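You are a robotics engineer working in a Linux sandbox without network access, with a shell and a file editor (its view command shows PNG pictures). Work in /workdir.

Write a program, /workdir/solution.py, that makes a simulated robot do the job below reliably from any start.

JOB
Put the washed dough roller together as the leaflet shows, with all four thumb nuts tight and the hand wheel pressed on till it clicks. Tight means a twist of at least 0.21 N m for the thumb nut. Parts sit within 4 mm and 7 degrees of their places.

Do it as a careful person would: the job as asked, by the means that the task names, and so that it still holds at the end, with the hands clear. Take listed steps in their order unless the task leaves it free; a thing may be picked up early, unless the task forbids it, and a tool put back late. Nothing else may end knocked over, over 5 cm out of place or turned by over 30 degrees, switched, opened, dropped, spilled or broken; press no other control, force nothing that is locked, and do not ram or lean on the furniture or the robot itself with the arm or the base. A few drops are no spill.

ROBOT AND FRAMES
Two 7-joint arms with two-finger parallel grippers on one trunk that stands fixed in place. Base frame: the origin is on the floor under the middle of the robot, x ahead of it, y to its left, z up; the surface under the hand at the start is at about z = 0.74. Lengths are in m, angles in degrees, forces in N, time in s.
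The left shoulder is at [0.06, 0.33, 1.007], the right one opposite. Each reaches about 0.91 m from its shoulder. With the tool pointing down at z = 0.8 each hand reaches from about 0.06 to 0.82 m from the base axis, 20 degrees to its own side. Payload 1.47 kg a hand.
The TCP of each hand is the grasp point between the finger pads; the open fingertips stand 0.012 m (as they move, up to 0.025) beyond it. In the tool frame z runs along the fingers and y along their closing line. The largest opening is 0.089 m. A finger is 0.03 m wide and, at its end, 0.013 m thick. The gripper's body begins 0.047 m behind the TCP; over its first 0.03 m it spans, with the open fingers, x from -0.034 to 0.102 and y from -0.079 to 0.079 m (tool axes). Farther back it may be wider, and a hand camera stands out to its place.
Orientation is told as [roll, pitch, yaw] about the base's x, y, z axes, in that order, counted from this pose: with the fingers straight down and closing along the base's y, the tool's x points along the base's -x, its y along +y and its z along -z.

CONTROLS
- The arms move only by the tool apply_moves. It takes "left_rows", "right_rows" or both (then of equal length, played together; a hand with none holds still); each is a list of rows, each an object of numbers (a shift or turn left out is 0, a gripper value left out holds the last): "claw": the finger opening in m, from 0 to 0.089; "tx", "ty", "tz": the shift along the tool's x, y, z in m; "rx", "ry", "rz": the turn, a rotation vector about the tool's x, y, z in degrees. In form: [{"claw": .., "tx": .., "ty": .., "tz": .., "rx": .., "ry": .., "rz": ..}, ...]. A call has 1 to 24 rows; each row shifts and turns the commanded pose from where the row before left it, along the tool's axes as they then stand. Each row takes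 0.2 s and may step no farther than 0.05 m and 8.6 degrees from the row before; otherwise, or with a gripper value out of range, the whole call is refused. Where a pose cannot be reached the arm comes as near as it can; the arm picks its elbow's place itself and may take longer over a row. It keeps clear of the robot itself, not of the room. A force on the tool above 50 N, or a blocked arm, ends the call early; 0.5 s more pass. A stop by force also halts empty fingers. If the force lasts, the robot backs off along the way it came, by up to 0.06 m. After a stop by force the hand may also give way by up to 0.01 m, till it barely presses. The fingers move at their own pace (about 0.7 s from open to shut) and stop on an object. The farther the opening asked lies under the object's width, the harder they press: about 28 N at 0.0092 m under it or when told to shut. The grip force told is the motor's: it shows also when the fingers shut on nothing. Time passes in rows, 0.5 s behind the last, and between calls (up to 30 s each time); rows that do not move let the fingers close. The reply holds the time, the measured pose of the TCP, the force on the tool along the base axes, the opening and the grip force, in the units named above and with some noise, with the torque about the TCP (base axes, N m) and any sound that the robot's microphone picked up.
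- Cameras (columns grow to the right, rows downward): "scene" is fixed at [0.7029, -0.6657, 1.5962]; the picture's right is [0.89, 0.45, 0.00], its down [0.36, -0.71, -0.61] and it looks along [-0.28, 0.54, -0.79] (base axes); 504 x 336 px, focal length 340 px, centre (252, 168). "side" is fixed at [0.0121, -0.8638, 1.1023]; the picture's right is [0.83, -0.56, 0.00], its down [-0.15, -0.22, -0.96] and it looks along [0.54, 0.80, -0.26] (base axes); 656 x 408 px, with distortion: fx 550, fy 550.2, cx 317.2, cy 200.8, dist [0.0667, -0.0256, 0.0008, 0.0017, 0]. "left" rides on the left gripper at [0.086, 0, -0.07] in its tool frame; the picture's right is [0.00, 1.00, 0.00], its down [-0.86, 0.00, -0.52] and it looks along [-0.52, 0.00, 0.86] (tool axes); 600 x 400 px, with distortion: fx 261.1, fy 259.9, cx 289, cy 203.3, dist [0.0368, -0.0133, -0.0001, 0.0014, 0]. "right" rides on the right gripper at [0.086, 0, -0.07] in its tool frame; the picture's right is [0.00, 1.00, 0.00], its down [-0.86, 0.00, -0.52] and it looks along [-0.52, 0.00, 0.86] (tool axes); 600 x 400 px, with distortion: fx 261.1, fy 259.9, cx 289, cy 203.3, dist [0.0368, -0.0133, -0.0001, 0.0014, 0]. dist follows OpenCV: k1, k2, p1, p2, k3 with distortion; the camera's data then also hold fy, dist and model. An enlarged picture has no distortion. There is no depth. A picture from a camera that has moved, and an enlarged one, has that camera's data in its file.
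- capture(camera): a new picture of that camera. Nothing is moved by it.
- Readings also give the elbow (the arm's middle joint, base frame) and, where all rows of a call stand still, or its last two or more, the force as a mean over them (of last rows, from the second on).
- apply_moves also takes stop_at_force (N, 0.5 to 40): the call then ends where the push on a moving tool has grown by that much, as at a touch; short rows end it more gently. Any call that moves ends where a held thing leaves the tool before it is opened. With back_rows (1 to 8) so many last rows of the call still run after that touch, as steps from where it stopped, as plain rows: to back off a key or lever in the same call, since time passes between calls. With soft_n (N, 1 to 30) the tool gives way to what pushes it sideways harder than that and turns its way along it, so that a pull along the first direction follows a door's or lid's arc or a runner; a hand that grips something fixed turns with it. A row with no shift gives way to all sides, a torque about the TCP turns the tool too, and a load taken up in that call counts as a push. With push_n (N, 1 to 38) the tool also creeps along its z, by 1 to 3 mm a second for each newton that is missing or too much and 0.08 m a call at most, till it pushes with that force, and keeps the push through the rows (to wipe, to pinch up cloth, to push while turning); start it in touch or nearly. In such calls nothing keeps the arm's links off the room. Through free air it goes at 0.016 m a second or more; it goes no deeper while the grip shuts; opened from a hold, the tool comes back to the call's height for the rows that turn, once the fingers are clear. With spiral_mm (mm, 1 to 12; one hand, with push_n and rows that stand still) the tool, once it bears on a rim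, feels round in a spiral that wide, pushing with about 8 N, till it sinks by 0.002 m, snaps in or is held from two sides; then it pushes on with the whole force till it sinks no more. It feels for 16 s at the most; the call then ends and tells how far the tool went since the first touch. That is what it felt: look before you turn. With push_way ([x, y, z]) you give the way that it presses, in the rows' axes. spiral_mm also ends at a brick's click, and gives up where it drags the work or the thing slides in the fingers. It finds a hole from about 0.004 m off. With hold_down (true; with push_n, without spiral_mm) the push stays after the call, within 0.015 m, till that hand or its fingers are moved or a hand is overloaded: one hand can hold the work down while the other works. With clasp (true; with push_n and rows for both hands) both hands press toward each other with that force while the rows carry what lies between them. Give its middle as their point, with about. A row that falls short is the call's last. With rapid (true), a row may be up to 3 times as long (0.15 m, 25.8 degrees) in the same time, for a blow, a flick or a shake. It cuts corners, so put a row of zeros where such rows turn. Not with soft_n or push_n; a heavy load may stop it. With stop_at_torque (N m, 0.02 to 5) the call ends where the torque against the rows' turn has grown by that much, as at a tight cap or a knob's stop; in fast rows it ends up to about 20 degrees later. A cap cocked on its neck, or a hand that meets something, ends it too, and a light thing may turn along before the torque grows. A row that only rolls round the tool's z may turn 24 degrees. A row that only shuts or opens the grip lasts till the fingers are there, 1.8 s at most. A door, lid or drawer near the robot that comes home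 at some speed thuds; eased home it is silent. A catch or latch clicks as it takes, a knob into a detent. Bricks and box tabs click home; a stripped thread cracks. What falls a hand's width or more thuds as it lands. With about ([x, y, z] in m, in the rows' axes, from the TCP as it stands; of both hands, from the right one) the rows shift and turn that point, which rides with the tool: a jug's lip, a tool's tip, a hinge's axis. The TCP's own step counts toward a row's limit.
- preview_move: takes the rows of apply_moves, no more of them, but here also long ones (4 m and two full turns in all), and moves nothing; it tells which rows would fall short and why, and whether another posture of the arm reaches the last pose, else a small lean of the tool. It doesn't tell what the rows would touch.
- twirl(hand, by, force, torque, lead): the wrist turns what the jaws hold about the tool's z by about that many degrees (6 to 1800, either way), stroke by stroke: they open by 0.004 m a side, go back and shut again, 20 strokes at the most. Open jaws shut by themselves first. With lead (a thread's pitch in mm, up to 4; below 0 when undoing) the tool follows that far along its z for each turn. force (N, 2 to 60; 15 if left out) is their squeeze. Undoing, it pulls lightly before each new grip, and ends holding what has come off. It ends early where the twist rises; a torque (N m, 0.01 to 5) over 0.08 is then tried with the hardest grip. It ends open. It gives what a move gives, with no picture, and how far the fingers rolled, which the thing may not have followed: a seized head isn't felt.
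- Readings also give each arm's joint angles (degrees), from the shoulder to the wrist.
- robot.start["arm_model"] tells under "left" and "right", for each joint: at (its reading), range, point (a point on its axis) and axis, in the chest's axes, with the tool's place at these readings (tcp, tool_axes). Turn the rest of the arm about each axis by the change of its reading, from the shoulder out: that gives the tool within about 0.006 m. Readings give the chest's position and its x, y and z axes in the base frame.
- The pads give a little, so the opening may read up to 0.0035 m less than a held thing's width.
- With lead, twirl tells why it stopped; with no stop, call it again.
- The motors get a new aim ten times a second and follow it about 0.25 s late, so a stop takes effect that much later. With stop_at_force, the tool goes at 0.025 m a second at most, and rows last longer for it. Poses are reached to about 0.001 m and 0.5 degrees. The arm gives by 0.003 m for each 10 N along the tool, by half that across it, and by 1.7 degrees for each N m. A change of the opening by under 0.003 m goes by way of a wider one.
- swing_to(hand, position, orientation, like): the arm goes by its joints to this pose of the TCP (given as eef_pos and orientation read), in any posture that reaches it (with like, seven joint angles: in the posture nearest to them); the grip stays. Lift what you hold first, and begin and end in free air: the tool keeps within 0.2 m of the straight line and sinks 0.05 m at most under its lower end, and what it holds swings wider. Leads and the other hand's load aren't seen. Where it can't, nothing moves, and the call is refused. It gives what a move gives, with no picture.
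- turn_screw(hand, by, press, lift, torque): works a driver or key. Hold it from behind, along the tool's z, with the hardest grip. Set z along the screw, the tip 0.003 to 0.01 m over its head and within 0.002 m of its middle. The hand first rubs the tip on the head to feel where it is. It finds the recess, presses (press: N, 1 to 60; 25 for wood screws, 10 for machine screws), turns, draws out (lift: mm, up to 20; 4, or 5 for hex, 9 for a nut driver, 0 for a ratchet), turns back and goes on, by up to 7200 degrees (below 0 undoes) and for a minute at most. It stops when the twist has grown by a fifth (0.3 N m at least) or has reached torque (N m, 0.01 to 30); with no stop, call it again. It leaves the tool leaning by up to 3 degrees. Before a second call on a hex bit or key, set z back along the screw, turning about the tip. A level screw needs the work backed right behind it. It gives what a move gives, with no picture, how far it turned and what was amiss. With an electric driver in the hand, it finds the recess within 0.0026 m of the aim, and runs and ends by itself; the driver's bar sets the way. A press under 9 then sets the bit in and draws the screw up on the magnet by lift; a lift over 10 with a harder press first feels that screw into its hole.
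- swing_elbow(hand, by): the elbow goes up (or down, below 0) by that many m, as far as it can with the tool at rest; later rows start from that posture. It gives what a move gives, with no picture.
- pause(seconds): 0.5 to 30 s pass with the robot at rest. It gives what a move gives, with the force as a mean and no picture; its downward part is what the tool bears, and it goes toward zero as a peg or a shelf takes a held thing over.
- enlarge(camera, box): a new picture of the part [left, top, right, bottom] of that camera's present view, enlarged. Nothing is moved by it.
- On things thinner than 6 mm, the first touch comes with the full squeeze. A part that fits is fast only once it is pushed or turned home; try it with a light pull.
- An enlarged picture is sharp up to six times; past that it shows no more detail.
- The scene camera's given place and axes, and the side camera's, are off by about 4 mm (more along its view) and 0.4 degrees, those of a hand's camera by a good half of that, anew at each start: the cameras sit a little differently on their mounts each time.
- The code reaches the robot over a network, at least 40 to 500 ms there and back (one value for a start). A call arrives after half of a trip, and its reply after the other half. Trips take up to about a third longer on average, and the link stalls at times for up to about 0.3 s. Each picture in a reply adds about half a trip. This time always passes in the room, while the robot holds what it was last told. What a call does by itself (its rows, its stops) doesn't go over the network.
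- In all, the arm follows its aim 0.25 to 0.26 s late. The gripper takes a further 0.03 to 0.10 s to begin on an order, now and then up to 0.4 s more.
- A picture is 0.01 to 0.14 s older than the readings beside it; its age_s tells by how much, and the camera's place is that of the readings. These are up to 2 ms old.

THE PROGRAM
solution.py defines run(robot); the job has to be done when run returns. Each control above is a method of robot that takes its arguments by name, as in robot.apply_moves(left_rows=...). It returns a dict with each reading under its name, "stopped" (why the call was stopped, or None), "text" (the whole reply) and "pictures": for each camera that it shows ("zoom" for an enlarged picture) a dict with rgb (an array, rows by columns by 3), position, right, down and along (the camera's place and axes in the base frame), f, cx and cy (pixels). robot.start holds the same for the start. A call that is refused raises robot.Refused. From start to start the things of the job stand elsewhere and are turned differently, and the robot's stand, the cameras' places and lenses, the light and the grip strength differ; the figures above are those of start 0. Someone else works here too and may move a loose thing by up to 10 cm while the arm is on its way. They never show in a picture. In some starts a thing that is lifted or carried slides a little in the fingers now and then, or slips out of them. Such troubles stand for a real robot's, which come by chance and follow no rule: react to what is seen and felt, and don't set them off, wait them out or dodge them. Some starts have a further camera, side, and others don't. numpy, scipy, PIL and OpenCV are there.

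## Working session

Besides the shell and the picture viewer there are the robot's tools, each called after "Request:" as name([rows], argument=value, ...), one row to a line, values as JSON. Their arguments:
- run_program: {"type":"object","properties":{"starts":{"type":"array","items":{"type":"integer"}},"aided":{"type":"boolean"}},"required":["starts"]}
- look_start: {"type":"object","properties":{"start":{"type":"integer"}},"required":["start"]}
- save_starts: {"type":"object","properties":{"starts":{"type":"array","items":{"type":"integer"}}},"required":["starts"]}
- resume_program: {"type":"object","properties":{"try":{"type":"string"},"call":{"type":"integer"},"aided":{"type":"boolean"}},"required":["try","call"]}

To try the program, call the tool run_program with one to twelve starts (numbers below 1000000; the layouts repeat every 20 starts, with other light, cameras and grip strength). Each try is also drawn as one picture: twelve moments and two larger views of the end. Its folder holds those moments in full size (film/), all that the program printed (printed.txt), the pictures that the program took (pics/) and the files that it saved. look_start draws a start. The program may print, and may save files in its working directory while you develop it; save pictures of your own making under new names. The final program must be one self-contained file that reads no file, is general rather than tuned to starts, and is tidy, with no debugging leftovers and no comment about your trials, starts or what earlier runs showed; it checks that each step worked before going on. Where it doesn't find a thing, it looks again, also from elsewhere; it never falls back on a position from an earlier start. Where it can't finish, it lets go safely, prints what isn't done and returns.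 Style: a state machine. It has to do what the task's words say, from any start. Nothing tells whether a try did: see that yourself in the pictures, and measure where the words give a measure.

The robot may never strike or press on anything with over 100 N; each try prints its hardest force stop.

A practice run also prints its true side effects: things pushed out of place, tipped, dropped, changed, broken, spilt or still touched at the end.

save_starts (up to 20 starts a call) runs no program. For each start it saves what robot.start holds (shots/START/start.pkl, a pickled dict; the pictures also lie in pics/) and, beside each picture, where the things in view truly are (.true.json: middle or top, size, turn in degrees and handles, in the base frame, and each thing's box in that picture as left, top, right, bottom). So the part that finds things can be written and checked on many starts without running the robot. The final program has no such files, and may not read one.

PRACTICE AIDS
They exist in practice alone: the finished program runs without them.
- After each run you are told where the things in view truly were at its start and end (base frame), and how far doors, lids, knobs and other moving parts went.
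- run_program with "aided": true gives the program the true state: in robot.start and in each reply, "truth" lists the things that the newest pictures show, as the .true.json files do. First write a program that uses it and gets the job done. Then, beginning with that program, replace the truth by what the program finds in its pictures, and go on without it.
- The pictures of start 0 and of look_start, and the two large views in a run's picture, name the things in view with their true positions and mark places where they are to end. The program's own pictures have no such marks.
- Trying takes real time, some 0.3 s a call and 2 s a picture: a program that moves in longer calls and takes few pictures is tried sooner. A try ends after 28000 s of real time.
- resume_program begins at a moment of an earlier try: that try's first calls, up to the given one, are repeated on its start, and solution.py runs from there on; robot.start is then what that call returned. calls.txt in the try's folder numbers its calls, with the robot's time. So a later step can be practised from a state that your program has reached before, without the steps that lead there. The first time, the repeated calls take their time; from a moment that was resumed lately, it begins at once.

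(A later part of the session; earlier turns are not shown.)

View /workdir/dev/v.png

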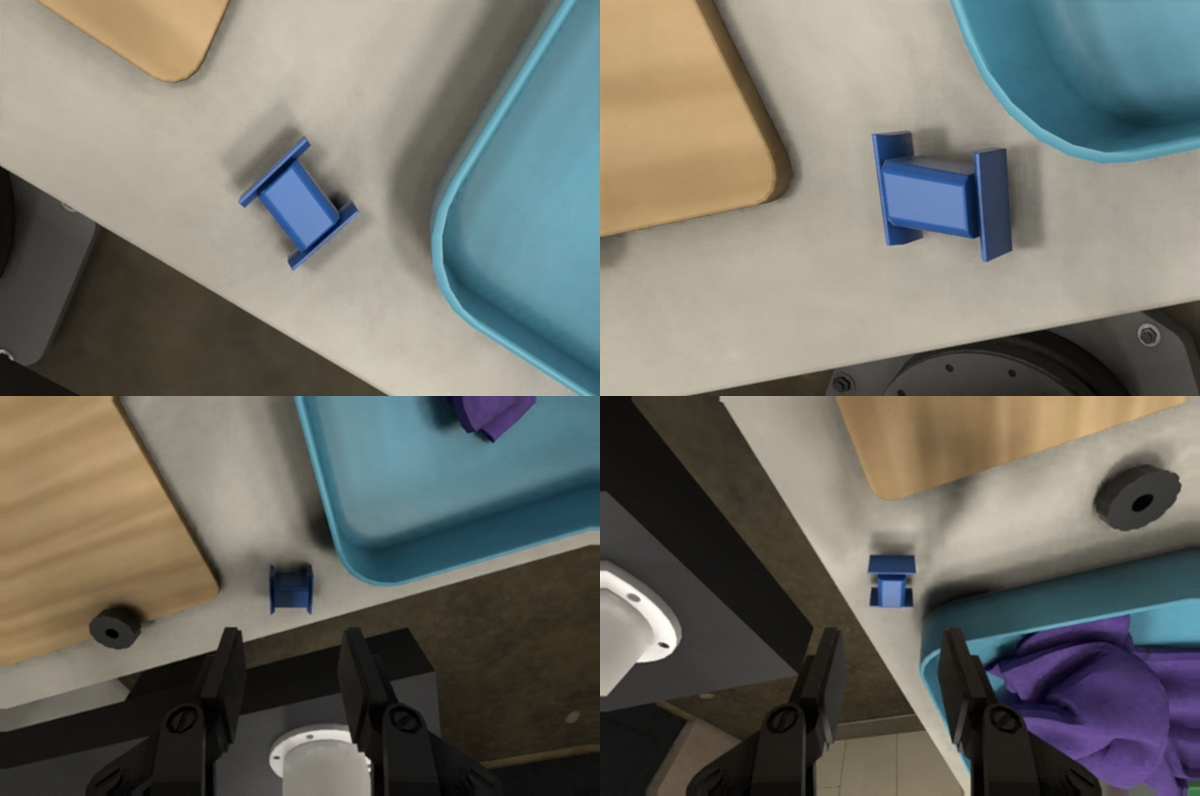

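```bash
cd /workdir; cat src/10_shapes.py src/11_parts.py
```

```text
# ------------------------------------------------------------------ shapes

HOLE, RED, GREEN, YELLOW, BLUE, ORANGE, WOOD, PLAIN, BLACK = range(9)


class Solid:
    """A convex body: its corners, its planes (n . p + d <= 0 inside) and its edges."""

    def __init__(self, corners, colour=PLAIN):
        corners = np.array(corners, float)
        hull = ConvexHull(corners)
        self.colour = colour
        self.corners = corners[hull.vertices]
        _, first, face = np.unique(np.round(hull.equations, 5) + 0.0, axis=0,
                                   return_index=True, return_inverse=True)
        self.planes = hull.equations[first]
        self.edges = []
        for i, neighbours in enumerate(hull.neighbors):
            for k, j in enumerate(neighbours):
                if i < j and face[i] != face[j]:
                    start, end = corners[np.delete(hull.simplices[i], k)]
                    self.edges.append((start, end, self.planes[face[i], :3], self.planes[face[j], :3]))
        self.middle, self.half = (corners.min(0) + corners.max(0)) / 2, np.ptp(corners, axis=0) / 2
        self.radius = np.linalg.norm(corners - self.middle, axis=1).max()

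    def gap(self, points):
        """A lower bound on each point's distance from the body; below zero inside it."""
        return (points @ self.planes[:, :3].T + self.planes[:, 3]).max(-1)

    def skin(self, spacing):
        """Points spread over the surface."""
        axes = [middle + np.linspace(-half, half, 2 + int(2 * half / spacing))
                for middle, half in zip(self.middle, self.half)]
        grid = np.stack(np.meshgrid(*axes), -1).reshape(-1, 3)
        grid = grid[np.abs(self.gap(grid)) < spacing / 2]
        for _ in range(2):
            gaps = grid @ self.planes[:, :3].T + self.planes[:, 3]
            grid = grid - gaps.max(1)[:, None] * self.planes[gaps.argmax(1), :3]
        return np.vstack([grid, self.corners])

    def entry(self, eye, targets):
        """How far along each line from the eye to its target the body begins (inf if it is missed)."""
        ways, to_middle = targets - eye, self.middle - eye
        result = np.full(len(ways), np.inf)
        near = (ways @ to_middle) ** 2 > (to_middle @ to_middle - self.radius ** 2) * (ways * ways).sum(1)
        if near.any():
            rate = ways[near] @ self.planes[:, :3].T
            rate[np.abs(rate) < 1e-12] = 1e-12
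            crossing = -(self.planes[:, :3] @ eye + self.planes[:, 3]) / rate
            enter = np.where(rate < 0, crossing, -np.inf).max(1)
            leave = np.where(rate > 0, crossing, np.inf).min(1)
            result[near] = np.where((enter < leave) & (enter > 0), enter, np.inf)
        return result


def span(half):
    return -half, half


def box(xs, ys, zs, colour=PLAIN):
    return Solid(list(itertools.product(xs, ys, zs)), colour)


def prism(outline, top, margin=0.0):
    return Solid(np.vstack([circle(Z, (x, y, z), margin, 8) for x, y in outline for z in (TABLE, top)]))


def circle(axis, middle, radius, sides):
    angles = (np.arange(sides) + 0.5) * 2 * np.pi / sides
    first, second = np.roll(axis, 1), np.roll(axis, 2)
    return middle + radius * (np.outer(np.cos(angles), first) + np.outer(np.sin(angles), second))


def lathed(axis, profile, colour=PLAIN, through=(0, 0, 0)):
    """A convex body of revolution; the profile lists (place along the axis, radius)."""
    sides = 40 if max(radius for _, radius in profile) > 0.012 else 20
    return Solid(np.vstack([circle(axis, through + axis * along, radius, sides)
                            for along, radius in profile]), colour)


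class Shape:
    """A thing made of solids, with points along its edges and round the mouths of its holes."""

    def __init__(self, solids, holes=(), spacing=0.002):
        self.solids = solids
        self.corners = np.vstack([solid.corners for solid in solids])
        self.middle, self.half = (self.corners.min(0) + self.corners.max(0)) / 2, np.ptp(self.corners, axis=0) / 2
        self.holes, self.spacing = holes, spacing

    def edges(self):
        """For each point on an edge: its place, the edge's direction, the two faces' normals, and its colour."""
        rows, colours = [], []
        for solid in self.solids:
            own = []
            for start, end, first, second in solid.edges:
                count = max(1, round(np.linalg.norm(end - start) / self.spacing))
                for share in (np.arange(count) + 0.5) / count:
                    own.append((start + share * (end - start), unit(end - start), first, second))
            own = np.array(own)
            free = np.ones(len(own), bool)
            for other, (out, back) in itertools.product(self.solids, ((2, 3), (3, 2))):
                if other is not solid:
                    free &= other.gap(own[:, 0] + 2e-4 * own[:, out] - 1e-4 * own[:, back]) > 0
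            rows.extend(own[free])
            colours += [solid.colour] * free.sum()
        for axis, middle, radius in self.holes:
            for point in circle(np.abs(axis), np.array(middle), radius, 16):
                inward = unit(middle - point)
                rows.append((point, np.cross(axis, inward), axis, inward))
                colours.append(HOLE)
        return (*np.array(rows).transpose(1, 0, 2), np.array(colours))

    @property
    def points(self):
        return self.edges[0]

    def skin(self):
        return np.vstack([self.points, *(solid.skin(0.008) for solid in self.solids)])

    def outline(self, eye):
        """The points, directions and colours of the contours and of the sharp edges that face the eye."""
        points, tangents, first, second, colours = self.edges
        toward, sharp = unit(eye - points), (first * second).sum(1) < 0.6
        first, second = (toward * first).sum(1), (toward * second).sum(1)
        shown = (first * second < 0) | (sharp & (first > 0) & (second > 0))
        shown &= (colours != HOLE) | (first > 0.2)
        return points[shown], tangents[shown], colours[shown]

    def entry(self, eye, targets):
        return np.min([solid.entry(eye, targets) for solid in self.solids], 0)


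# ------------------------------------------------------------------ the hand

CAMERA_MOUNT = shift(0.0858, 0, -0.07) @ turn(Y, -31.1) @ turn(Z, 90)
WIDEST = 0.089


def fingertip(opening):
    """How far the fingertips stand beyond the TCP: they swing on an arc."""
    return np.sqrt(0.055 ** 2 - (opening / 2 - 0.009) ** 2) - 0.030


@functools.lru_cache(maxsize=None)
def hand_shape(opening_mm):
    """The hand in the tool frame: two fingers, their two links, the housing, then the rest up to the wrist."""
    pad, tip = opening_mm / 2000, fingertip(opening_mm / 1000)
    solids = [box(span(0.015), (j * pad, j * (pad + 0.013)), (tip - 0.042, tip)) for j in SIGNS]
    link = [(pad, tip - 0.042), (pad + 0.016, tip - 0.042), (pad + 0.032, tip - 0.060),
            (pad + 0.026, tip - 0.070), (0.3 * pad + 0.012, -0.050)]
    solids += [Solid([(x, j * y, z) for x in span(0.014) for y, z in link]) for j in SIGNS]
    housing = [(i * x, j * 0.052, z) for i in SIGNS for j in SIGNS for x, z in ((0.026, -0.047), (0.039, -0.155))]
    camera = carry(CAMERA_MOUNT, list(itertools.product(span(0.014), span(0.014), (-0.026, 0.002))))
    strut = [(x, y, z + dz) for x, z in ((0.035, -0.125), (0.085, -0.092)) for y in span(0.006) for dz in span(0.006)]
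    solids += [Solid(housing), box(span(0.008), span(0.087), (-0.095, -0.045)),
               box((-0.058, -0.030), span(0.018), (-0.123, -0.083)), Solid(camera), Solid(strut),
               lathed(Z, [(-0.155, 0.048), (-0.19, 0.048), (-0.21, 0.075), (-0.31, 0.075)])]
    return Shape(solids)


def hand_at(opening):
    return hand_shape(round(1000 * opening))


@functools.lru_cache(maxsize=64)
def hand_skin(*hands):
    """Points on the fingers, and points on the rest, of a hand that goes through these openings."""
    fingers = [solid.skin(0.004) for hand in hands for solid in hand.solids[:2]]
    rest = [solid.skin(0.007) for hand in hands for solid in hand.solids[2:4]]
    rest += [solid.skin(0.007) for solid in hands[0].solids[4:-1]] + [hands[0].solids[-1].skin(0.016)]
    return np.vstack(fingers), np.vstack(rest)


# ------------------------------------------------------------------ the parts
# When a part is fitted, its x runs along the rollers, toward the hand wheel, and its z is up.

TABLE, BOARD_TOP = 0.740, 0.749
PLATE_TOP = 0.012
FRAME_X, ROD_Y, ROD_TOP = 0.085, 0.036, 0.162
PEG_X, PEG_Y, PEG_SHOULDER, PEG_TOP = 0.050, 0.054, 0.064, 0.074
FRAME_HEIGHT, SLOT_FLOOR, SLOT_HALF = 0.1226, 0.032, 0.009


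def base_shape():
    solids = [box(span(0.110), span(0.070), (0, PLATE_TOP), RED)]
    for i, j in itertools.product(SIGNS, SIGNS):
        rod, peg = (i * FRAME_X, j * ROD_Y, 0), (i * PEG_X, j * PEG_Y, 0)
        solids += [lathed(Z, [(PLATE_TOP, 0.004), (ROD_TOP - 0.005, 0.004), (ROD_TOP, 0.002)], through=rod),
                   lathed(Z, [(PLATE_TOP, 0.007), (PEG_SHOULDER, 0.007)], through=peg),
                   lathed(Z, [(PEG_SHOULDER, 0.0035), (PEG_TOP - 0.003, 0.0035), (PEG_TOP, 0.002)], through=peg)]
    return Shape(solids, spacing=0.004)


def frame_shape():
    cheek = [(SLOT_HALF, SLOT_FLOOR), (0.048, SLOT_FLOOR), (0.048, FRAME_HEIGHT),
             (SLOT_HALF + 0.004, FRAME_HEIGHT), (SLOT_HALF, FRAME_HEIGHT - 0.004)]
    solids = [box(span(0.010), span(0.048), (0, SLOT_FLOOR))]
    solids += [Solid([(x, j * y, z) for x in span(0.010) for y, z in cheek]) for j in SIGNS]
    return Shape(solids, [(Z, (0, j * ROD_Y, FRAME_HEIGHT), 0.005) for j in SIGNS], spacing=0.003)


# On the board, a frame stands over two pegs.
FRAME_PEGS = Shape([lathed(Z, [(0, 0.0045), (0.013, 0.0045)], through=(0, j * ROD_Y, 0)) for j in SIGNS])


def roller_shape(colour, with_stub):
    solids = [lathed(X, [(-0.068, 0.020), (0.068, 0.020)], colour)]
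    solids += [lathed(X, [(i * 0.068, 0.008), (i * 0.097, 0.008)]) for i in SIGNS]
    if with_stub:
        solids.append(lathed(X, [(0.097, 0.006), (0.114, 0.006), (0.1175, 0.0035)]))
    return Shape(solids, spacing=0.003)


def block_shape(height, colour):
    half = height / 2
    core = [(x, j * y, k * z) for x in span(0.011) for j in SIGNS for k in SIGNS
            for y, z in ((0.008, half - 0.0035), (0.0055, half))]
    flange = [(0.0136, half - 0.0033), (0.0128, half - 0.0033), (0.011, half - 0.0063)]
    flanges = [[(i * x, y, k * z) for x, z in flange for y in span(0.014) for k in SIGNS] for i in SIGNS]
    return Shape([Solid(corners, colour) for corners in (core, *flanges)], spacing=0.0015)


def feed_table_shape():
    solids = [box(span(0.066), span(0.029), (0, 0.009), GREEN)]
    solids += [box((i * 0.060, i * 0.066), span(0.029), (0.009, 0.0255), GREEN) for i in SIGNS]
    return Shape(solids, [(Z, (i * PEG_X, 0, 0.009), 0.0045) for i in SIGNS], spacing=0.003)


def bar_shape():
    return Shape([box(span(0.010), span(0.048), span(0.005))],
                 [(k * Z, (0, j * ROD_Y, k * 0.005), 0.005) for j in SIGNS for k in SIGNS])


def nut_shape():
    return Shape([lathed(Z, [(0.005, 0.0147), (0.015, 0.0147)], BLACK), lathed(Z, [(0, 0.009), (0.005, 0.009)], BLACK)],
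                 [(Z, (0, 0, 0.015), 0.0045), (-Z, (0, 0, 0), 0.0045)])


def wheel_shape():
    return Shape([lathed(X, [(-0.0062, 0.026), (0.007, 0.026)], BLACK),
                  lathed(X, [(-0.0183, 0.011), (-0.0062, 0.011)], BLACK),
                  lathed(X, [(0.007, 0.0055), (0.031, 0.0055), (0.033, 0.004)], RED, through=(0, 0, 0.017))])


ROUGH = 6.0


@dataclass(eq=False)
class Grip:
    """The tool's pose on a part, the width between the pads, and how little this grip is liked.

    A grip that costs ROUGH or more serves to move the part on the table, but not to fit it.
    """
    at: np.ndarray
    width: float
    cost: float = 0.0

    @functools.lru_cache(maxsize=8192)
    def fouls(self, shape, opening, slant):
        """Whether the hand, opened that far, would meet the part itself; it comes in at a slant to its fingers."""
        points = carry(inverse(self.at), shape.skin)
        points = np.vstack([points + away * turn(Y, slant)[:3, 2] for away in (0, 0.01, 0.025)])
        return any(solid.gap(points).min() < 0.001 for solid in hand_at(opening).solids[:6])


def pinch(middle, across, width, depths, tilts, cost=0.0, down=-Z):
    """Grips that close along `across`, tilted from `down`, with the fingertips some depth past `middle`."""
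    grips = []
    for (rank, depth), tilt, side in itertools.product(enumerate(depths), tilts, SIGNS):
        along = rotation(across * np.radians(tilt)) @ down
        axes = np.array([np.cross(side * across, along), side * across, along]).T
        at = pose(np.array(middle) + (depth - fingertip(width)) * along, axes)
        grips.append(Grip(at, width, cost + 0.6 * rank + min(abs(tilt), 60) / 40))
    return grips


@dataclass(eq=False)
class Kind:
    """A kind of part: the turns that leave it the same, the ways it can lie (the usual one first), its grips.

    Small parts are found as a patch of their colour, of radius `patch`; the others by their outline.
    """
    name: str
    shape: Shape
    symmetries: list
    rests: list
    grips: list
    patch: float = 0.0

    def core(self):
        """The middle of what has the part's main colour."""
        solids = self.shape.solids
        return Shape([solid for solid in solids if solid.colour == solids[0].colour]).middle

    def bulk(self):
        """The room that the part may take up while it is not known which way it faces."""
        middle, half = self.core, self.shape.half
        radius = np.linalg.norm((self.shape.corners - middle)[:, :2], axis=1).max() + 0.002
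        return Shape([lathed(Z, [(-half[2], radius), (half[2] + 0.003, radius)], through=middle)])

    def spare_grips(self):
        """Grips for a tight spot: on any edge of the faces that the usual grips hold, and from any side."""
        points, grips = self.shape.points, []
        faces = {(np.abs(grip.at[:3, 1]).argmax(), grip.width): grip.at[:3, 3] for grip in self.grips}
        for (axis, width), between in faces.items():
            across, spots = np.eye(3)[axis], []
            for point in points[np.abs(points[:, axis] - between[axis] - width / 2) < 0.0008] - across * width / 2:
                copies = np.array([carry(same, point) for same in self.symmetries])
                if all(np.linalg.norm(copies - spot, axis=1).min() > 0.3 * self.shape.half.max() for spot in spots):
                    spots.append(point)
            for spot, aside in itertools.product(spots, (0, -0.008, 0.008, -0.011, 0.011)):
                depth = 0.007 if abs(aside) < 0.01 else 0.004
                cost = 30 * np.linalg.norm(spot - self.core) + 60 * abs(aside) + (0 if self.rolls else ROUGH)
                grips += [Grip(grip.at @ shift(aside), width, cost)
                          for grip in pinch(spot, across, width, (depth,), range(0, 360, 15), down=np.roll(across, 1))]
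        return grips

    @property
    def rolls(self):
        return self.grips is ROLLER_GRIPS

    def unlike(self, batches, degrees):
        """The batches of orientations, without those that look within so many degrees like an earlier one."""
        alike = [UPRIGHT] if self is WHEEL else self.symmetries
        kept, taken = [[] for _ in batches], np.zeros((1, 16))
        for own, batch in zip(kept, batches):
            for turned in batch:
                if (taken @ turned.ravel()).max() < 2 + 2 * np.cos(np.radians(degrees)):
                    own.append(turned)
                    taken = np.vstack([taken, *((turned @ same).ravel() for same in alike)])
        return kept

    def orientations(self):
        """Two batches of orientations to start a fit from: those of rest, then all others."""
        anyhow = [pose(axes=axes) for axes in Rotation.random(2500, random_state=0).as_matrix()]
        return self.unlike([products(turns(Z, 30), self.rests), anyhow], 26)

    def leanings(self):
        """The orientations in which the part can lean on something, with one of its axes about level."""
        tilted = products(turns(Y, 10), [UPRIGHT, ON_SIDE]) + turns(X, 10)
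        return self.unlike([products(turns(Z, 9), tilted)], 7)[0]


SLIGHT, STEEP = (0, -10, 10, -20, 20), (0, -10, 10, -20, 20, -30, 30, -45, 45, -60, 60)
ASLANT = (-30, 30, -45, 45, -60, 60)
UPRIGHT, ON_SIDE, ON_END, OVERTURNED = np.eye(4), turn(X, 90), turn(Y, -90), turn(X, 180)
HALF_TURNS = turns(Z, 180)
FLIPS = products(HALF_TURNS, turns(X, 180))
ROLLER_GRIPS = [grip for x in (0, -0.012, 0.012, -0.024, 0.024)
                for grip in pinch((x, 0, 0), Y, 0.040, (0.014, 0.009), SLIGHT, cost=abs(x) * 50)]


def block_kind(name, height, colour):
    """A bearing block; the costlier grips serve to take it up where it lies on its side or end."""
    grips = pinch(0 * Z, X, 0.028, (0.004, 0.001, -0.002), STEEP) + pinch(0 * Z, Y, 0.028, (0.003, 0.0), STEEP, 1.0)
    for across, width, down in ((X, 0.028, Y), (Y, 0.028, X), (Z, height, X), (Z, height, Y)):
        grips += pinch(0 * Z, across, width, (0.003,), (0, 15), 1.5, down)
    return Kind(name, block_shape(height, colour), FLIPS, [UPRIGHT, ON_SIDE, ON_END], grips, 0.014)


BASE = Kind("base", base_shape(), HALF_TURNS, [UPRIGHT], [])
FRAME = Kind("side frame", frame_shape(), HALF_TURNS, [UPRIGHT, ON_END, ON_SIDE],
             pinch((0, 0.025, 0.095), X, 0.020, (0.010, 0.002), STEEP)
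             + pinch((0, 0.0285, 0.085), Y, 0.039, (0.001, -0.003), ASLANT, ROUGH))
STEEL_ROLLER = Kind("steel roller", roller_shape(PLAIN, True), turns(X, 15), [UPRIGHT], ROLLER_GRIPS)
WOODEN_ROLLER = Kind("wooden roller", roller_shape(ORANGE, False), products(HALF_TURNS, turns(X, 15)), [UPRIGHT],
                     ROLLER_GRIPS)
GAP_BLOCK = block_kind("gap block", 0.032, YELLOW)
TOP_BLOCK = block_kind("top block", 0.026, BLUE)
FEED_TABLE = Kind("feed table", feed_table_shape(), HALF_TURNS, [UPRIGHT, ON_SIDE, OVERTURNED, ON_END],
                  [grip for y in (-0.014, 0.014, -0.019, 0.019)
                   for grip in pinch((0.063, y, 0.018), X, 0.006, (0.005, 0.002), STEEP, cost=abs(y) * 50)]
                  + pinch((0, 0, 0.0045), Y, 0.058, (0.002,), SLIGHT, cost=1.5)
                  + pinch((0.051, 0, 0.0128), Y, 0.058, (0.0,), (45, 135), ROUGH))
BAR = Kind("top bar", bar_shape(), FLIPS, [UPRIGHT, ON_END, ON_SIDE],
           pinch((0, 0, 0), X, 0.020, (0.003, 0.001), STEEP) + pinch((0, 0.025, 0.005), X, 0.020, (-0.004,), (-45,), ROUGH)
           + pinch((0.003, 0.025, 0), Z, 0.010, (0.0,), (45,), ROUGH, -X))
NUT = Kind("thumb nut", nut_shape(), turns(Z, 15), [UPRIGHT, OVERTURNED, ON_SIDE],
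           pinch((0, 0, 0.010), Y, 0.030, (0.0065, 0.0045), (0,))
           + pinch((0, 0, 0.010), Y, 0.030, (0.0035, 0.0005), (10, 20, 30, 45), cost=1.0)
           + pinch((-0.0021, 0, 0.0126), Y, 0.030, (0,), (45,), ROUGH)
           + pinch((-0.0045, 0, 0.0155), Y, 0.030, (0,), (60,), ROUGH)
           + pinch((-0.0054, 0, 0.0002), Y, 0.030, (0,), (120,), ROUGH)
           + pinch((0, 0, 0.0075), Z, 0.015, (0.005,), (0,), ROUGH, X), 0.015)
WHEEL = Kind("hand wheel", wheel_shape(), turns(X, 15), [UPRIGHT, ON_END],
             pinch((0.009, 0, 0), Y, 0.052, (0.011, 0.008), STEEP) + pinch((0.003, 0, 0), Y, 0.052, (0.007,), STEEP), 0.022)


@dataclass(eq=False)
class Step:
    """A part's seat on the base, and the way out of it.

    Coming in along that way, the part first meets something at `entry` and slides on easily up to `short`.
    """
    kind: Kind
    seat: np.ndarray
    entry: float
    short: float = 0.0
    out: tuple = (0, 0, 1)


THREAD_LENGTH, THREAD_PITCH = 0.0075, 0.00125
LEAFLET = [
    *(Step(FRAME, shift(i * FRAME_X, 0, 0.014), 0.148) for i in SIGNS),
    Step(STEEL_ROLLER, shift(0, 0, 0.054), 0.091),
    *(Step(GAP_BLOCK, shift(i * FRAME_X, 0, 0.078), 0.075) for i in SIGNS),
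    *(Step(FEED_TABLE, shift(0, j * PEG_Y, PEG_SHOULDER + 0.0005), 0.0095) for j in SIGNS),
    Step(WOODEN_ROLLER, shift(0, 0, 0.1015), 0.043),
    *(Step(TOP_BLOCK, shift(i * FRAME_X, 0, 0.1226), 0.0275) for i in SIGNS),
    *(Step(BAR, shift(i * FRAME_X, 0, 0.142), 0.025) for i in SIGNS),
    *(Step(NUT, shift(i * FRAME_X, j * ROD_Y, 0.147), 0.015, THREAD_LENGTH) for i in SIGNS for j in SIGNS),
    Step(WHEEL, shift(0.118, 0, 0.054), 0.0185, 0.005, (1, 0, 0)),
]
```

```bash
cd /workdir; cat src/20_arm.py src/30_camera.py
```

```text
# ------------------------------------------------------------------ arms

class Trouble(Exception):
    """A step did not work out; the state machine decides what follows."""


class Dropped(Trouble):
    """The held part has left the fingers."""


class Arm:
    """One arm: where it is, where it can go, and the calls that move it."""

    def __init__(self, robot, side):
        self.robot, self.side = robot, side
        self.sign = 1 if side == "left" else -1
        model = robot.start["arm_model"][side]
        chest, along = np.array(robot.start["chest position"]), np.array(model["tool_axes"][2])
        points, tcp = chest + model["point"], chest + model["tcp"]
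        self.joints = list(zip(points, unit(np.array(model["axis"])), model["at"]))
        self.limits, self.first_tool = np.transpose(model["range"]), pose(tcp, np.transpose(model["tool_axes"]))
        self.shoulder = points[1]
        self.length = np.linalg.norm(points[3] - points[1]) + np.linalg.norm(points[4] - points[3])
        self.wrist_behind = (tcp - points[5]) @ along
        self.wrist_aside = np.linalg.norm(tcp - points[5] - self.wrist_behind * along)
        self.shunned, self.heard = [], ""
        self.read(robot.start)
        self.camera = Camera(self)

    def read(self, reply):
        self.reply = reply
        self.heard += reply.get("heard") or ""
        self.now = tool_pose(reply[self.side + "_eef_pos"], reply[self.side + "_orientation"])
        self.width = reply[self.side + "_width"]
        self.force = np.array(reply.get(self.side + "_mean force", reply[self.side + "_wrist_force"]))
        self.angles = np.array(reply[self.side + "_joint angles"], float)
        self.roll = self.sign * self.angles[6]

    def tool_at(self, angles):
        """The tool's pose at these joint angles, and the twist that each joint gives it there."""
        at, hinges = np.eye(4), []
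        for (point, axis, first), angle in zip(self.joints, angles):
            hinges.append((carry(at, point), at[:3, :3] @ axis))
            at = at @ pose(point) @ turn(axis, angle - first) @ pose(-point)
        at, (points, axes) = at @ self.first_tool, np.swapaxes(hinges, 0, 1)
        return at, np.c_[np.cross(axes, at[:3, 3] - points), axes].T

    def posture(self, tool, like=None):
        """Joint angles for the pose, with the elbow at its highest or as in `like`; None if there are none."""
        angles = (-self.sign * self.bearing(tool), 0, 0, 100, 0, 80, self.sign * self.roll_for(tool)) if like is None else like
        for _ in range(25):
            at, rates = self.tool_at(angles)
            error, rates[:, 2] = twist_between(at, tool), 0
            if np.abs(error).max() < 0.001:
                return angles if (self.limits[0] < angles).all() and (angles < self.limits[1]).all() else None
            angles = angles + np.clip(np.degrees(np.linalg.lstsq(rates, error, rcond=1e-3)[0]), -20, 20)
        return None

    def bearing(self, tool):
        return np.degrees(np.arctan2(tool[1, 3] - self.shoulder[1], tool[0, 3] - self.shoulder[0]))

    def roll_for(self, tool):
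        """About where the last joint stands at this pose, in degrees from its middle, counted like a yaw."""
        return wrapped(lean_and_yaw(tool)[1] - self.bearing(tool) - 180)

    def slack(self, tool):
        """How far this pose is from where the arm would be fully stretched or fully folded."""
        to_hand = tool[:3, 3] - self.wrist_behind * tool[:3, 2] - self.shoulder
        along = to_hand @ tool[:3, 2]
        stretch = np.hypot(np.linalg.norm(to_hand - along * tool[:3, 2]) - self.wrist_aside, along)
        return min(self.length - stretch, stretch - 0.12, np.hypot(*to_hand[:2]) - 0.14)

    def strain(self, tool):
        """How little the arm likes this pose; infinite if it is out of reach or has failed before."""
        slack = self.slack(tool)
        roll = abs(self.roll_for(tool)) if slack > 0.012 else np.inf
        if roll > 145 or any((np.array(apart(tool, other)) < (0.012, 12)).all() for other in self.shunned):
            return np.inf
        return (roll / 145) ** 4 + max(0.0, 0.05 - slack) * 30

    def pulled_in(self, tool):
        """The pose, drawn level toward the shoulder as far as it takes to reach it."""
        way = (self.shoulder - tool[:3, 3]) * (1, 1, 0)
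        for _ in range(60):
            if self.slack(tool) > 0.01 or way @ way < 0.1:
                break
            tool = moved(tool, 0.005 * unit(way))
        return tool

    def between(self, start, goal, step, degrees=8.0):
        """Poses from start to goal, turning the way round that the last joint allows."""
        (lean, yaw), (goal_lean, goal_yaw) = lean_and_yaw(start), lean_and_yaw(goal)
        roll = self.roll_for(start)
        if apart(start, self.now)[1] < 5:
            roll = self.roll + wrapped(roll - self.roll)
        spin = wrapped(goal_yaw - yaw)
        if abs(spin) > 10:
            spin = self.roll_for(goal) - roll + self.bearing(goal) - self.bearing(start)
        way = goal[:3, 3] - start[:3, 3]
        angle = np.hypot(spin, np.degrees(np.linalg.norm(goal_lean - lean)))
        angle *= np.sqrt(1 + np.linalg.norm([lean, goal_lean], axis=1).max() / 2)
        count = max(1, int(np.ceil(max(np.linalg.norm(way) / step, angle / degrees) - 1e-6)))
        return [upright_tool(start[:3, 3] + share * way, yaw + share * spin, lean + share * (goal_lean - lean))
                for share in np.arange(1, count + 1) / count]

    def line(self, start, goal):
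        """Poses on the straightest way from start to goal that stays in reach."""
        return [self.pulled_in(at) for at in self.between(start, goal, 0.03)[:-1]] + [goal]

    def sweep(self, start, goal):
        """Poses on the way by the joints from start to goal; none if there is no such way close to the line."""
        first, last = self.posture(start, self.angles), self.posture(goal)
        if first is None or last is None:
            return []
        poses = [self.tool_at(angles)[0] for angles in np.linspace(first, last, 3 + int(np.abs(last - first).max() / 4))]
        places = np.array(poses)[:, :3, 3]
        stray = np.linalg.norm(places - np.linspace(places[0], places[-1], len(places)), axis=1).max()
        return poses if stray < 0.17 and places[:, 2].min() > min(start[2, 3], goal[2, 3]) - 0.04 else []

    def rows_through(self, goals, step, degrees=8.0):
        poses = [self.now]
        for goal in goals:
            poses += self.between(poses[-1], goal, step, degrees)
        changes = [inverse(first) @ second for first, second in zip(poses, poses[1:])]
        return [dict(zip(("tx", "ty", "tz", "rx", "ry", "rz"),
                         np.r_[change[:3, 3], np.degrees(rotation_vector(change[:3, :3]))].tolist()))
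                for change in changes]

    def can_reach(self, *goals):
        """Asks the robot whether the hand can come down to each of the goals in turn."""
        poses = []
        for goal in goals:
            over = self.pulled_in(at_height(goal, TABLE + 0.24))
            poses += [over, goal, over]
        rows = self.rows_through(poses[:-1], 0.4, 90)
        return "fall short" not in self.robot.preview_move(**{self.side + "_rows": rows})["text"]

    def play(self, rows, **options):
        """Sends rows; returns why they were stopped, or None."""
        for first in range(0, len(rows), 24):
            self.read(self.robot.apply_moves(**{self.side + "_rows": rows[first:first + 24]}, **options))
            if self.reply["stopped"]:
                break
        return self.reply["stopped"]

    def move(self, *goals, step=0.04, claw=None, **options):
        """Goes through the goals in straight lines and comes to rest; returns why it was stopped, or None."""
        rows = self.rows_through(goals, step)
        if claw is not None:
            rows[0]["claw"] = float(claw)
        return self.play(rows + [{"tx": 0.0}] * 2, **options)

    def swing(self, goal):
        """Crosses free air by the joints, which leaves the elbow high and off the walls; else in a line."""
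        if self.sweep(self.now, goal):
            with contextlib.suppress(self.robot.Refused):
                self.read(self.robot.swing_to(hand=self.side, position=goal[:3, 3].tolist(),
                                              orientation=orientation_of(goal), like=np.array(self.posture(goal)).tolist()))
                return self.reply["stopped"]
        return self.move(*self.line(self.now, goal))

    def settle(self, goal, within=0.0007, along=Z):
        """Corrects the aim until the measured pose is the goal; along one way it need not be as exact."""
        for _ in range(4):
            error = self.now[:3, 3] - goal[:3, 3]
            distance = np.linalg.norm(error - 0.5 * (error @ along) * along)
            if distance < within and apart(self.now, goal)[1] < 0.6:
                break
            gain = 1.0 if distance > 0.0015 else 0.7
            if self.move(nudge(self.now, gain * twist_between(self.now, goal))):
                break

    def fingers(self, opening):
        self.play([{"claw": float(opening)}])


# ------------------------------------------------------------------ cameras

# For each colour: the angle of (log red / green, log blue / green), its tolerance,
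# and the strengths at which the colour sets in and is full.
HUES = {RED: (1, 20, 0.16, 0.32), GREEN: (-147, 22, 0.2, 0.36), YELLOW: (-80, 11, 0.34, 0.50),
        BLUE: (126, 18, 0.2, 0.34), ORANGE: (-53, 12, 0.28, 0.40), WOOD: (-58, 18, 0.11, 0.19)}
SLOPE_UNIT = 1 / 8192


def ramp(values, low, high):
    return np.clip((values - low) / (high - low), 0, 1)


def chroma_of(shade):
    return shade[..., [0, 2]] - shade[..., 1:2]


class Camera:
    """A hand camera, with its colour cast and the mount that calibration finds for it."""

    def __init__(self, arm):
        self.arm, self.mount, self.offsets = arm, CAMERA_MOUNT, []
        picture = arm.robot.start["pictures"][arm.side]
        shade = cv2.blur(np.log(picture["rgb"].astype(np.float32) + 10), (5, 5))[::4, ::4]
        chromas = chroma_of(shade[shade.min(2) > np.log(70)])
        self.cast = np.zeros(2, np.float32)
        for radius in (0.3, 0.25, 0.2, 0.15, 0.12, 0.1):
            near = np.linalg.norm(chromas - self.cast, axis=1) < radius
            self.cast = np.median(chromas[near], axis=0) if near.any() else self.cast
        self.first = View(self, picture)

    def take(self, around=None):
        """A new view; enlarged if there are points (base frame) that it should be filled with."""
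        robot, side = self.arm.robot, self.arm.side
        if around is not None:
            pixels = self.first.pixels(carry(inverse(self.arm.now @ self.mount), around))
            limit = self.first.size
            half = np.clip(np.ptp(pixels, axis=0) / limit, 0.25, 1).max() * limit / 2
            middle = np.clip((pixels.min(0) + pixels.max(0)) / 2, half, limit - half)
            if half[0] < 0.4 * limit[0]:
                frame = [int(value) for value in np.r_[middle - half, middle + half]]
                return View(self, robot.enlarge(camera=side, box=frame)["pictures"]["zoom"])
        return View(self, robot.capture(camera=side)["pictures"][side])


class View:
    """One picture without distortion, and where it was taken from."""

    def __init__(self, camera, picture):
        self.camera = camera
        self.focal = np.array([picture["f"], picture.get("fy") or picture["f"]])
        self.centre = np.array([picture["cx"], picture["cy"]]) + (-0.25, -0.5)
        self.rgb = picture["rgb"]
        self.size = np.array(self.rgb.shape[1::-1])
        self.matrix = np.vstack([np.c_[np.diag(self.focal), self.centre], Z])
        if picture.get("dist") is not None:
            sources, _ = cv2.initUndistortRectifyMap(self.matrix, np.array(picture["dist"], float), None, self.matrix,
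                                                     self.size.tolist(), cv2.CV_32FC2)
            self.rgb = cv2.remap(self.rgb, sources, None, cv2.INTER_CUBIC, borderMode=cv2.BORDER_REPLICATE)
        left, _, right = np.linalg.svd(np.array([picture["right"], picture["down"], picture["along"]]).T)
        given = pose(picture["position"], left @ right) @ inverse(CAMERA_MOUNT)
        camera.offsets.append(twist_between(given, camera.arm.now))
        self.tool = nudge(given, np.median(camera.offsets, axis=0))
        self.hand = hand_at(camera.arm.width), self.tool
        self.likenesses = {}

    @property
    def eye(self):
        return self.tool @ self.camera.mount

    def pixels(self, seen):
        return seen[..., :2] / np.maximum(seen[..., 2:], 0.005) * self.focal + self.centre

    def project(self, points):
        return self.pixels(carry(inverse(self.eye), points))

    def rays(self, pixels):
        ahead = (np.reshape(pixels, (-1, 2)) - self.centre) / self.focal
        return unit(np.c_[ahead, np.ones(len(ahead))] @ self.eye[:3, :3].T)

    def inside(self, pixels, border=0):
        return ((pixels >= border) & (pixels <= self.size - 1 - border)).all(-1)

    def covered(self, solids, at, margin):
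        """The pixels that the posed solids take up."""
        mask, into = np.zeros(self.size[::-1], np.uint8), inverse(self.eye) @ at
        for solid in solids:
            seen = carry(into, solid.corners)
            if seen[:, 2].max() > 0.02:
                cv2.fillConvexPoly(mask, cv2.convexHull(self.pixels(seen).astype(np.int32)), 1)
        return cv2.dilate(mask, np.ones((2 * margin + 1,) * 2, np.uint8)) > 0

    def free(self):
        """Where the picture is not taken up by the hand."""
        return ~self.covered(self.hand[0].solids[:5], self.tool, 3)

    def shade(self):
        return cv2.GaussianBlur(np.log(self.rgb.astype(np.float32) + 20), (0, 0), 0.6)

    def slopes(self):
        shade = self.shade()
        return [cv2.Scharr(shade, -1, dx, 1 - dx, scale=1 / 32 / SLOPE_UNIT).astype(np.int16) for dx in (1, 0)]

    def likeness(self, colour):
        """How much each pixel looks like the colour, from 0 to 255."""
        if colour not in self.likenesses:
            smooth = cv2.GaussianBlur(self.rgb.astype(np.float32), (0, 0), 0.7)
            red, green, blue = cv2.split(np.log(smooth + 10))
            strength, angle = cv2.cartToPolar(red - green - self.camera.cast[0], blue - green - self.camera.cast[1],
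                                              angleInDegrees=True)
            light = functools.reduce(np.maximum, cv2.split(smooth))
            light /= np.percentile(light[::4, ::4][self.free[::4, ::4]], 75)
            if colour in HUES:
                hue, tolerance, faint, full = HUES[colour]
                result = ramp(np.abs(wrapped(angle - hue)), 1.5 * tolerance, 0.7 * tolerance) * ramp(strength, faint, full)
                result *= ramp(light, 0.4, 0.6) if colour == WOOD else 1
            elif colour == BLACK:
                result = ramp(light, 0.85, 0.40) * ramp(strength, 0.36, 0.22)
            else:
                result = ramp(light, 0.25, 0.45) * ramp(strength, 0.20, 0.11)
            self.likenesses[colour] = (255 * result).astype(np.uint8)
        return self.likenesses[colour]


def looking_at(point, yaw, distance, tilt=0.0, ahead=15.0, aside=0.0):
    """The tool pose whose camera has the point so many degrees ahead of and aside from its axis.

    At tilt 0 the tool is upright; a positive tilt makes the camera look more level.
    """
    eye = upright_tool(0 * Z, yaw) @ turn(Y, -tilt) @ CAMERA_MOUNT
    way = (eye @ turn(X, ahead) @ turn(Y, aside))[:3, 2]
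    return pose(point - distance * way, eye[:3, :3]) @ inverse(CAMERA_MOUNT)
```

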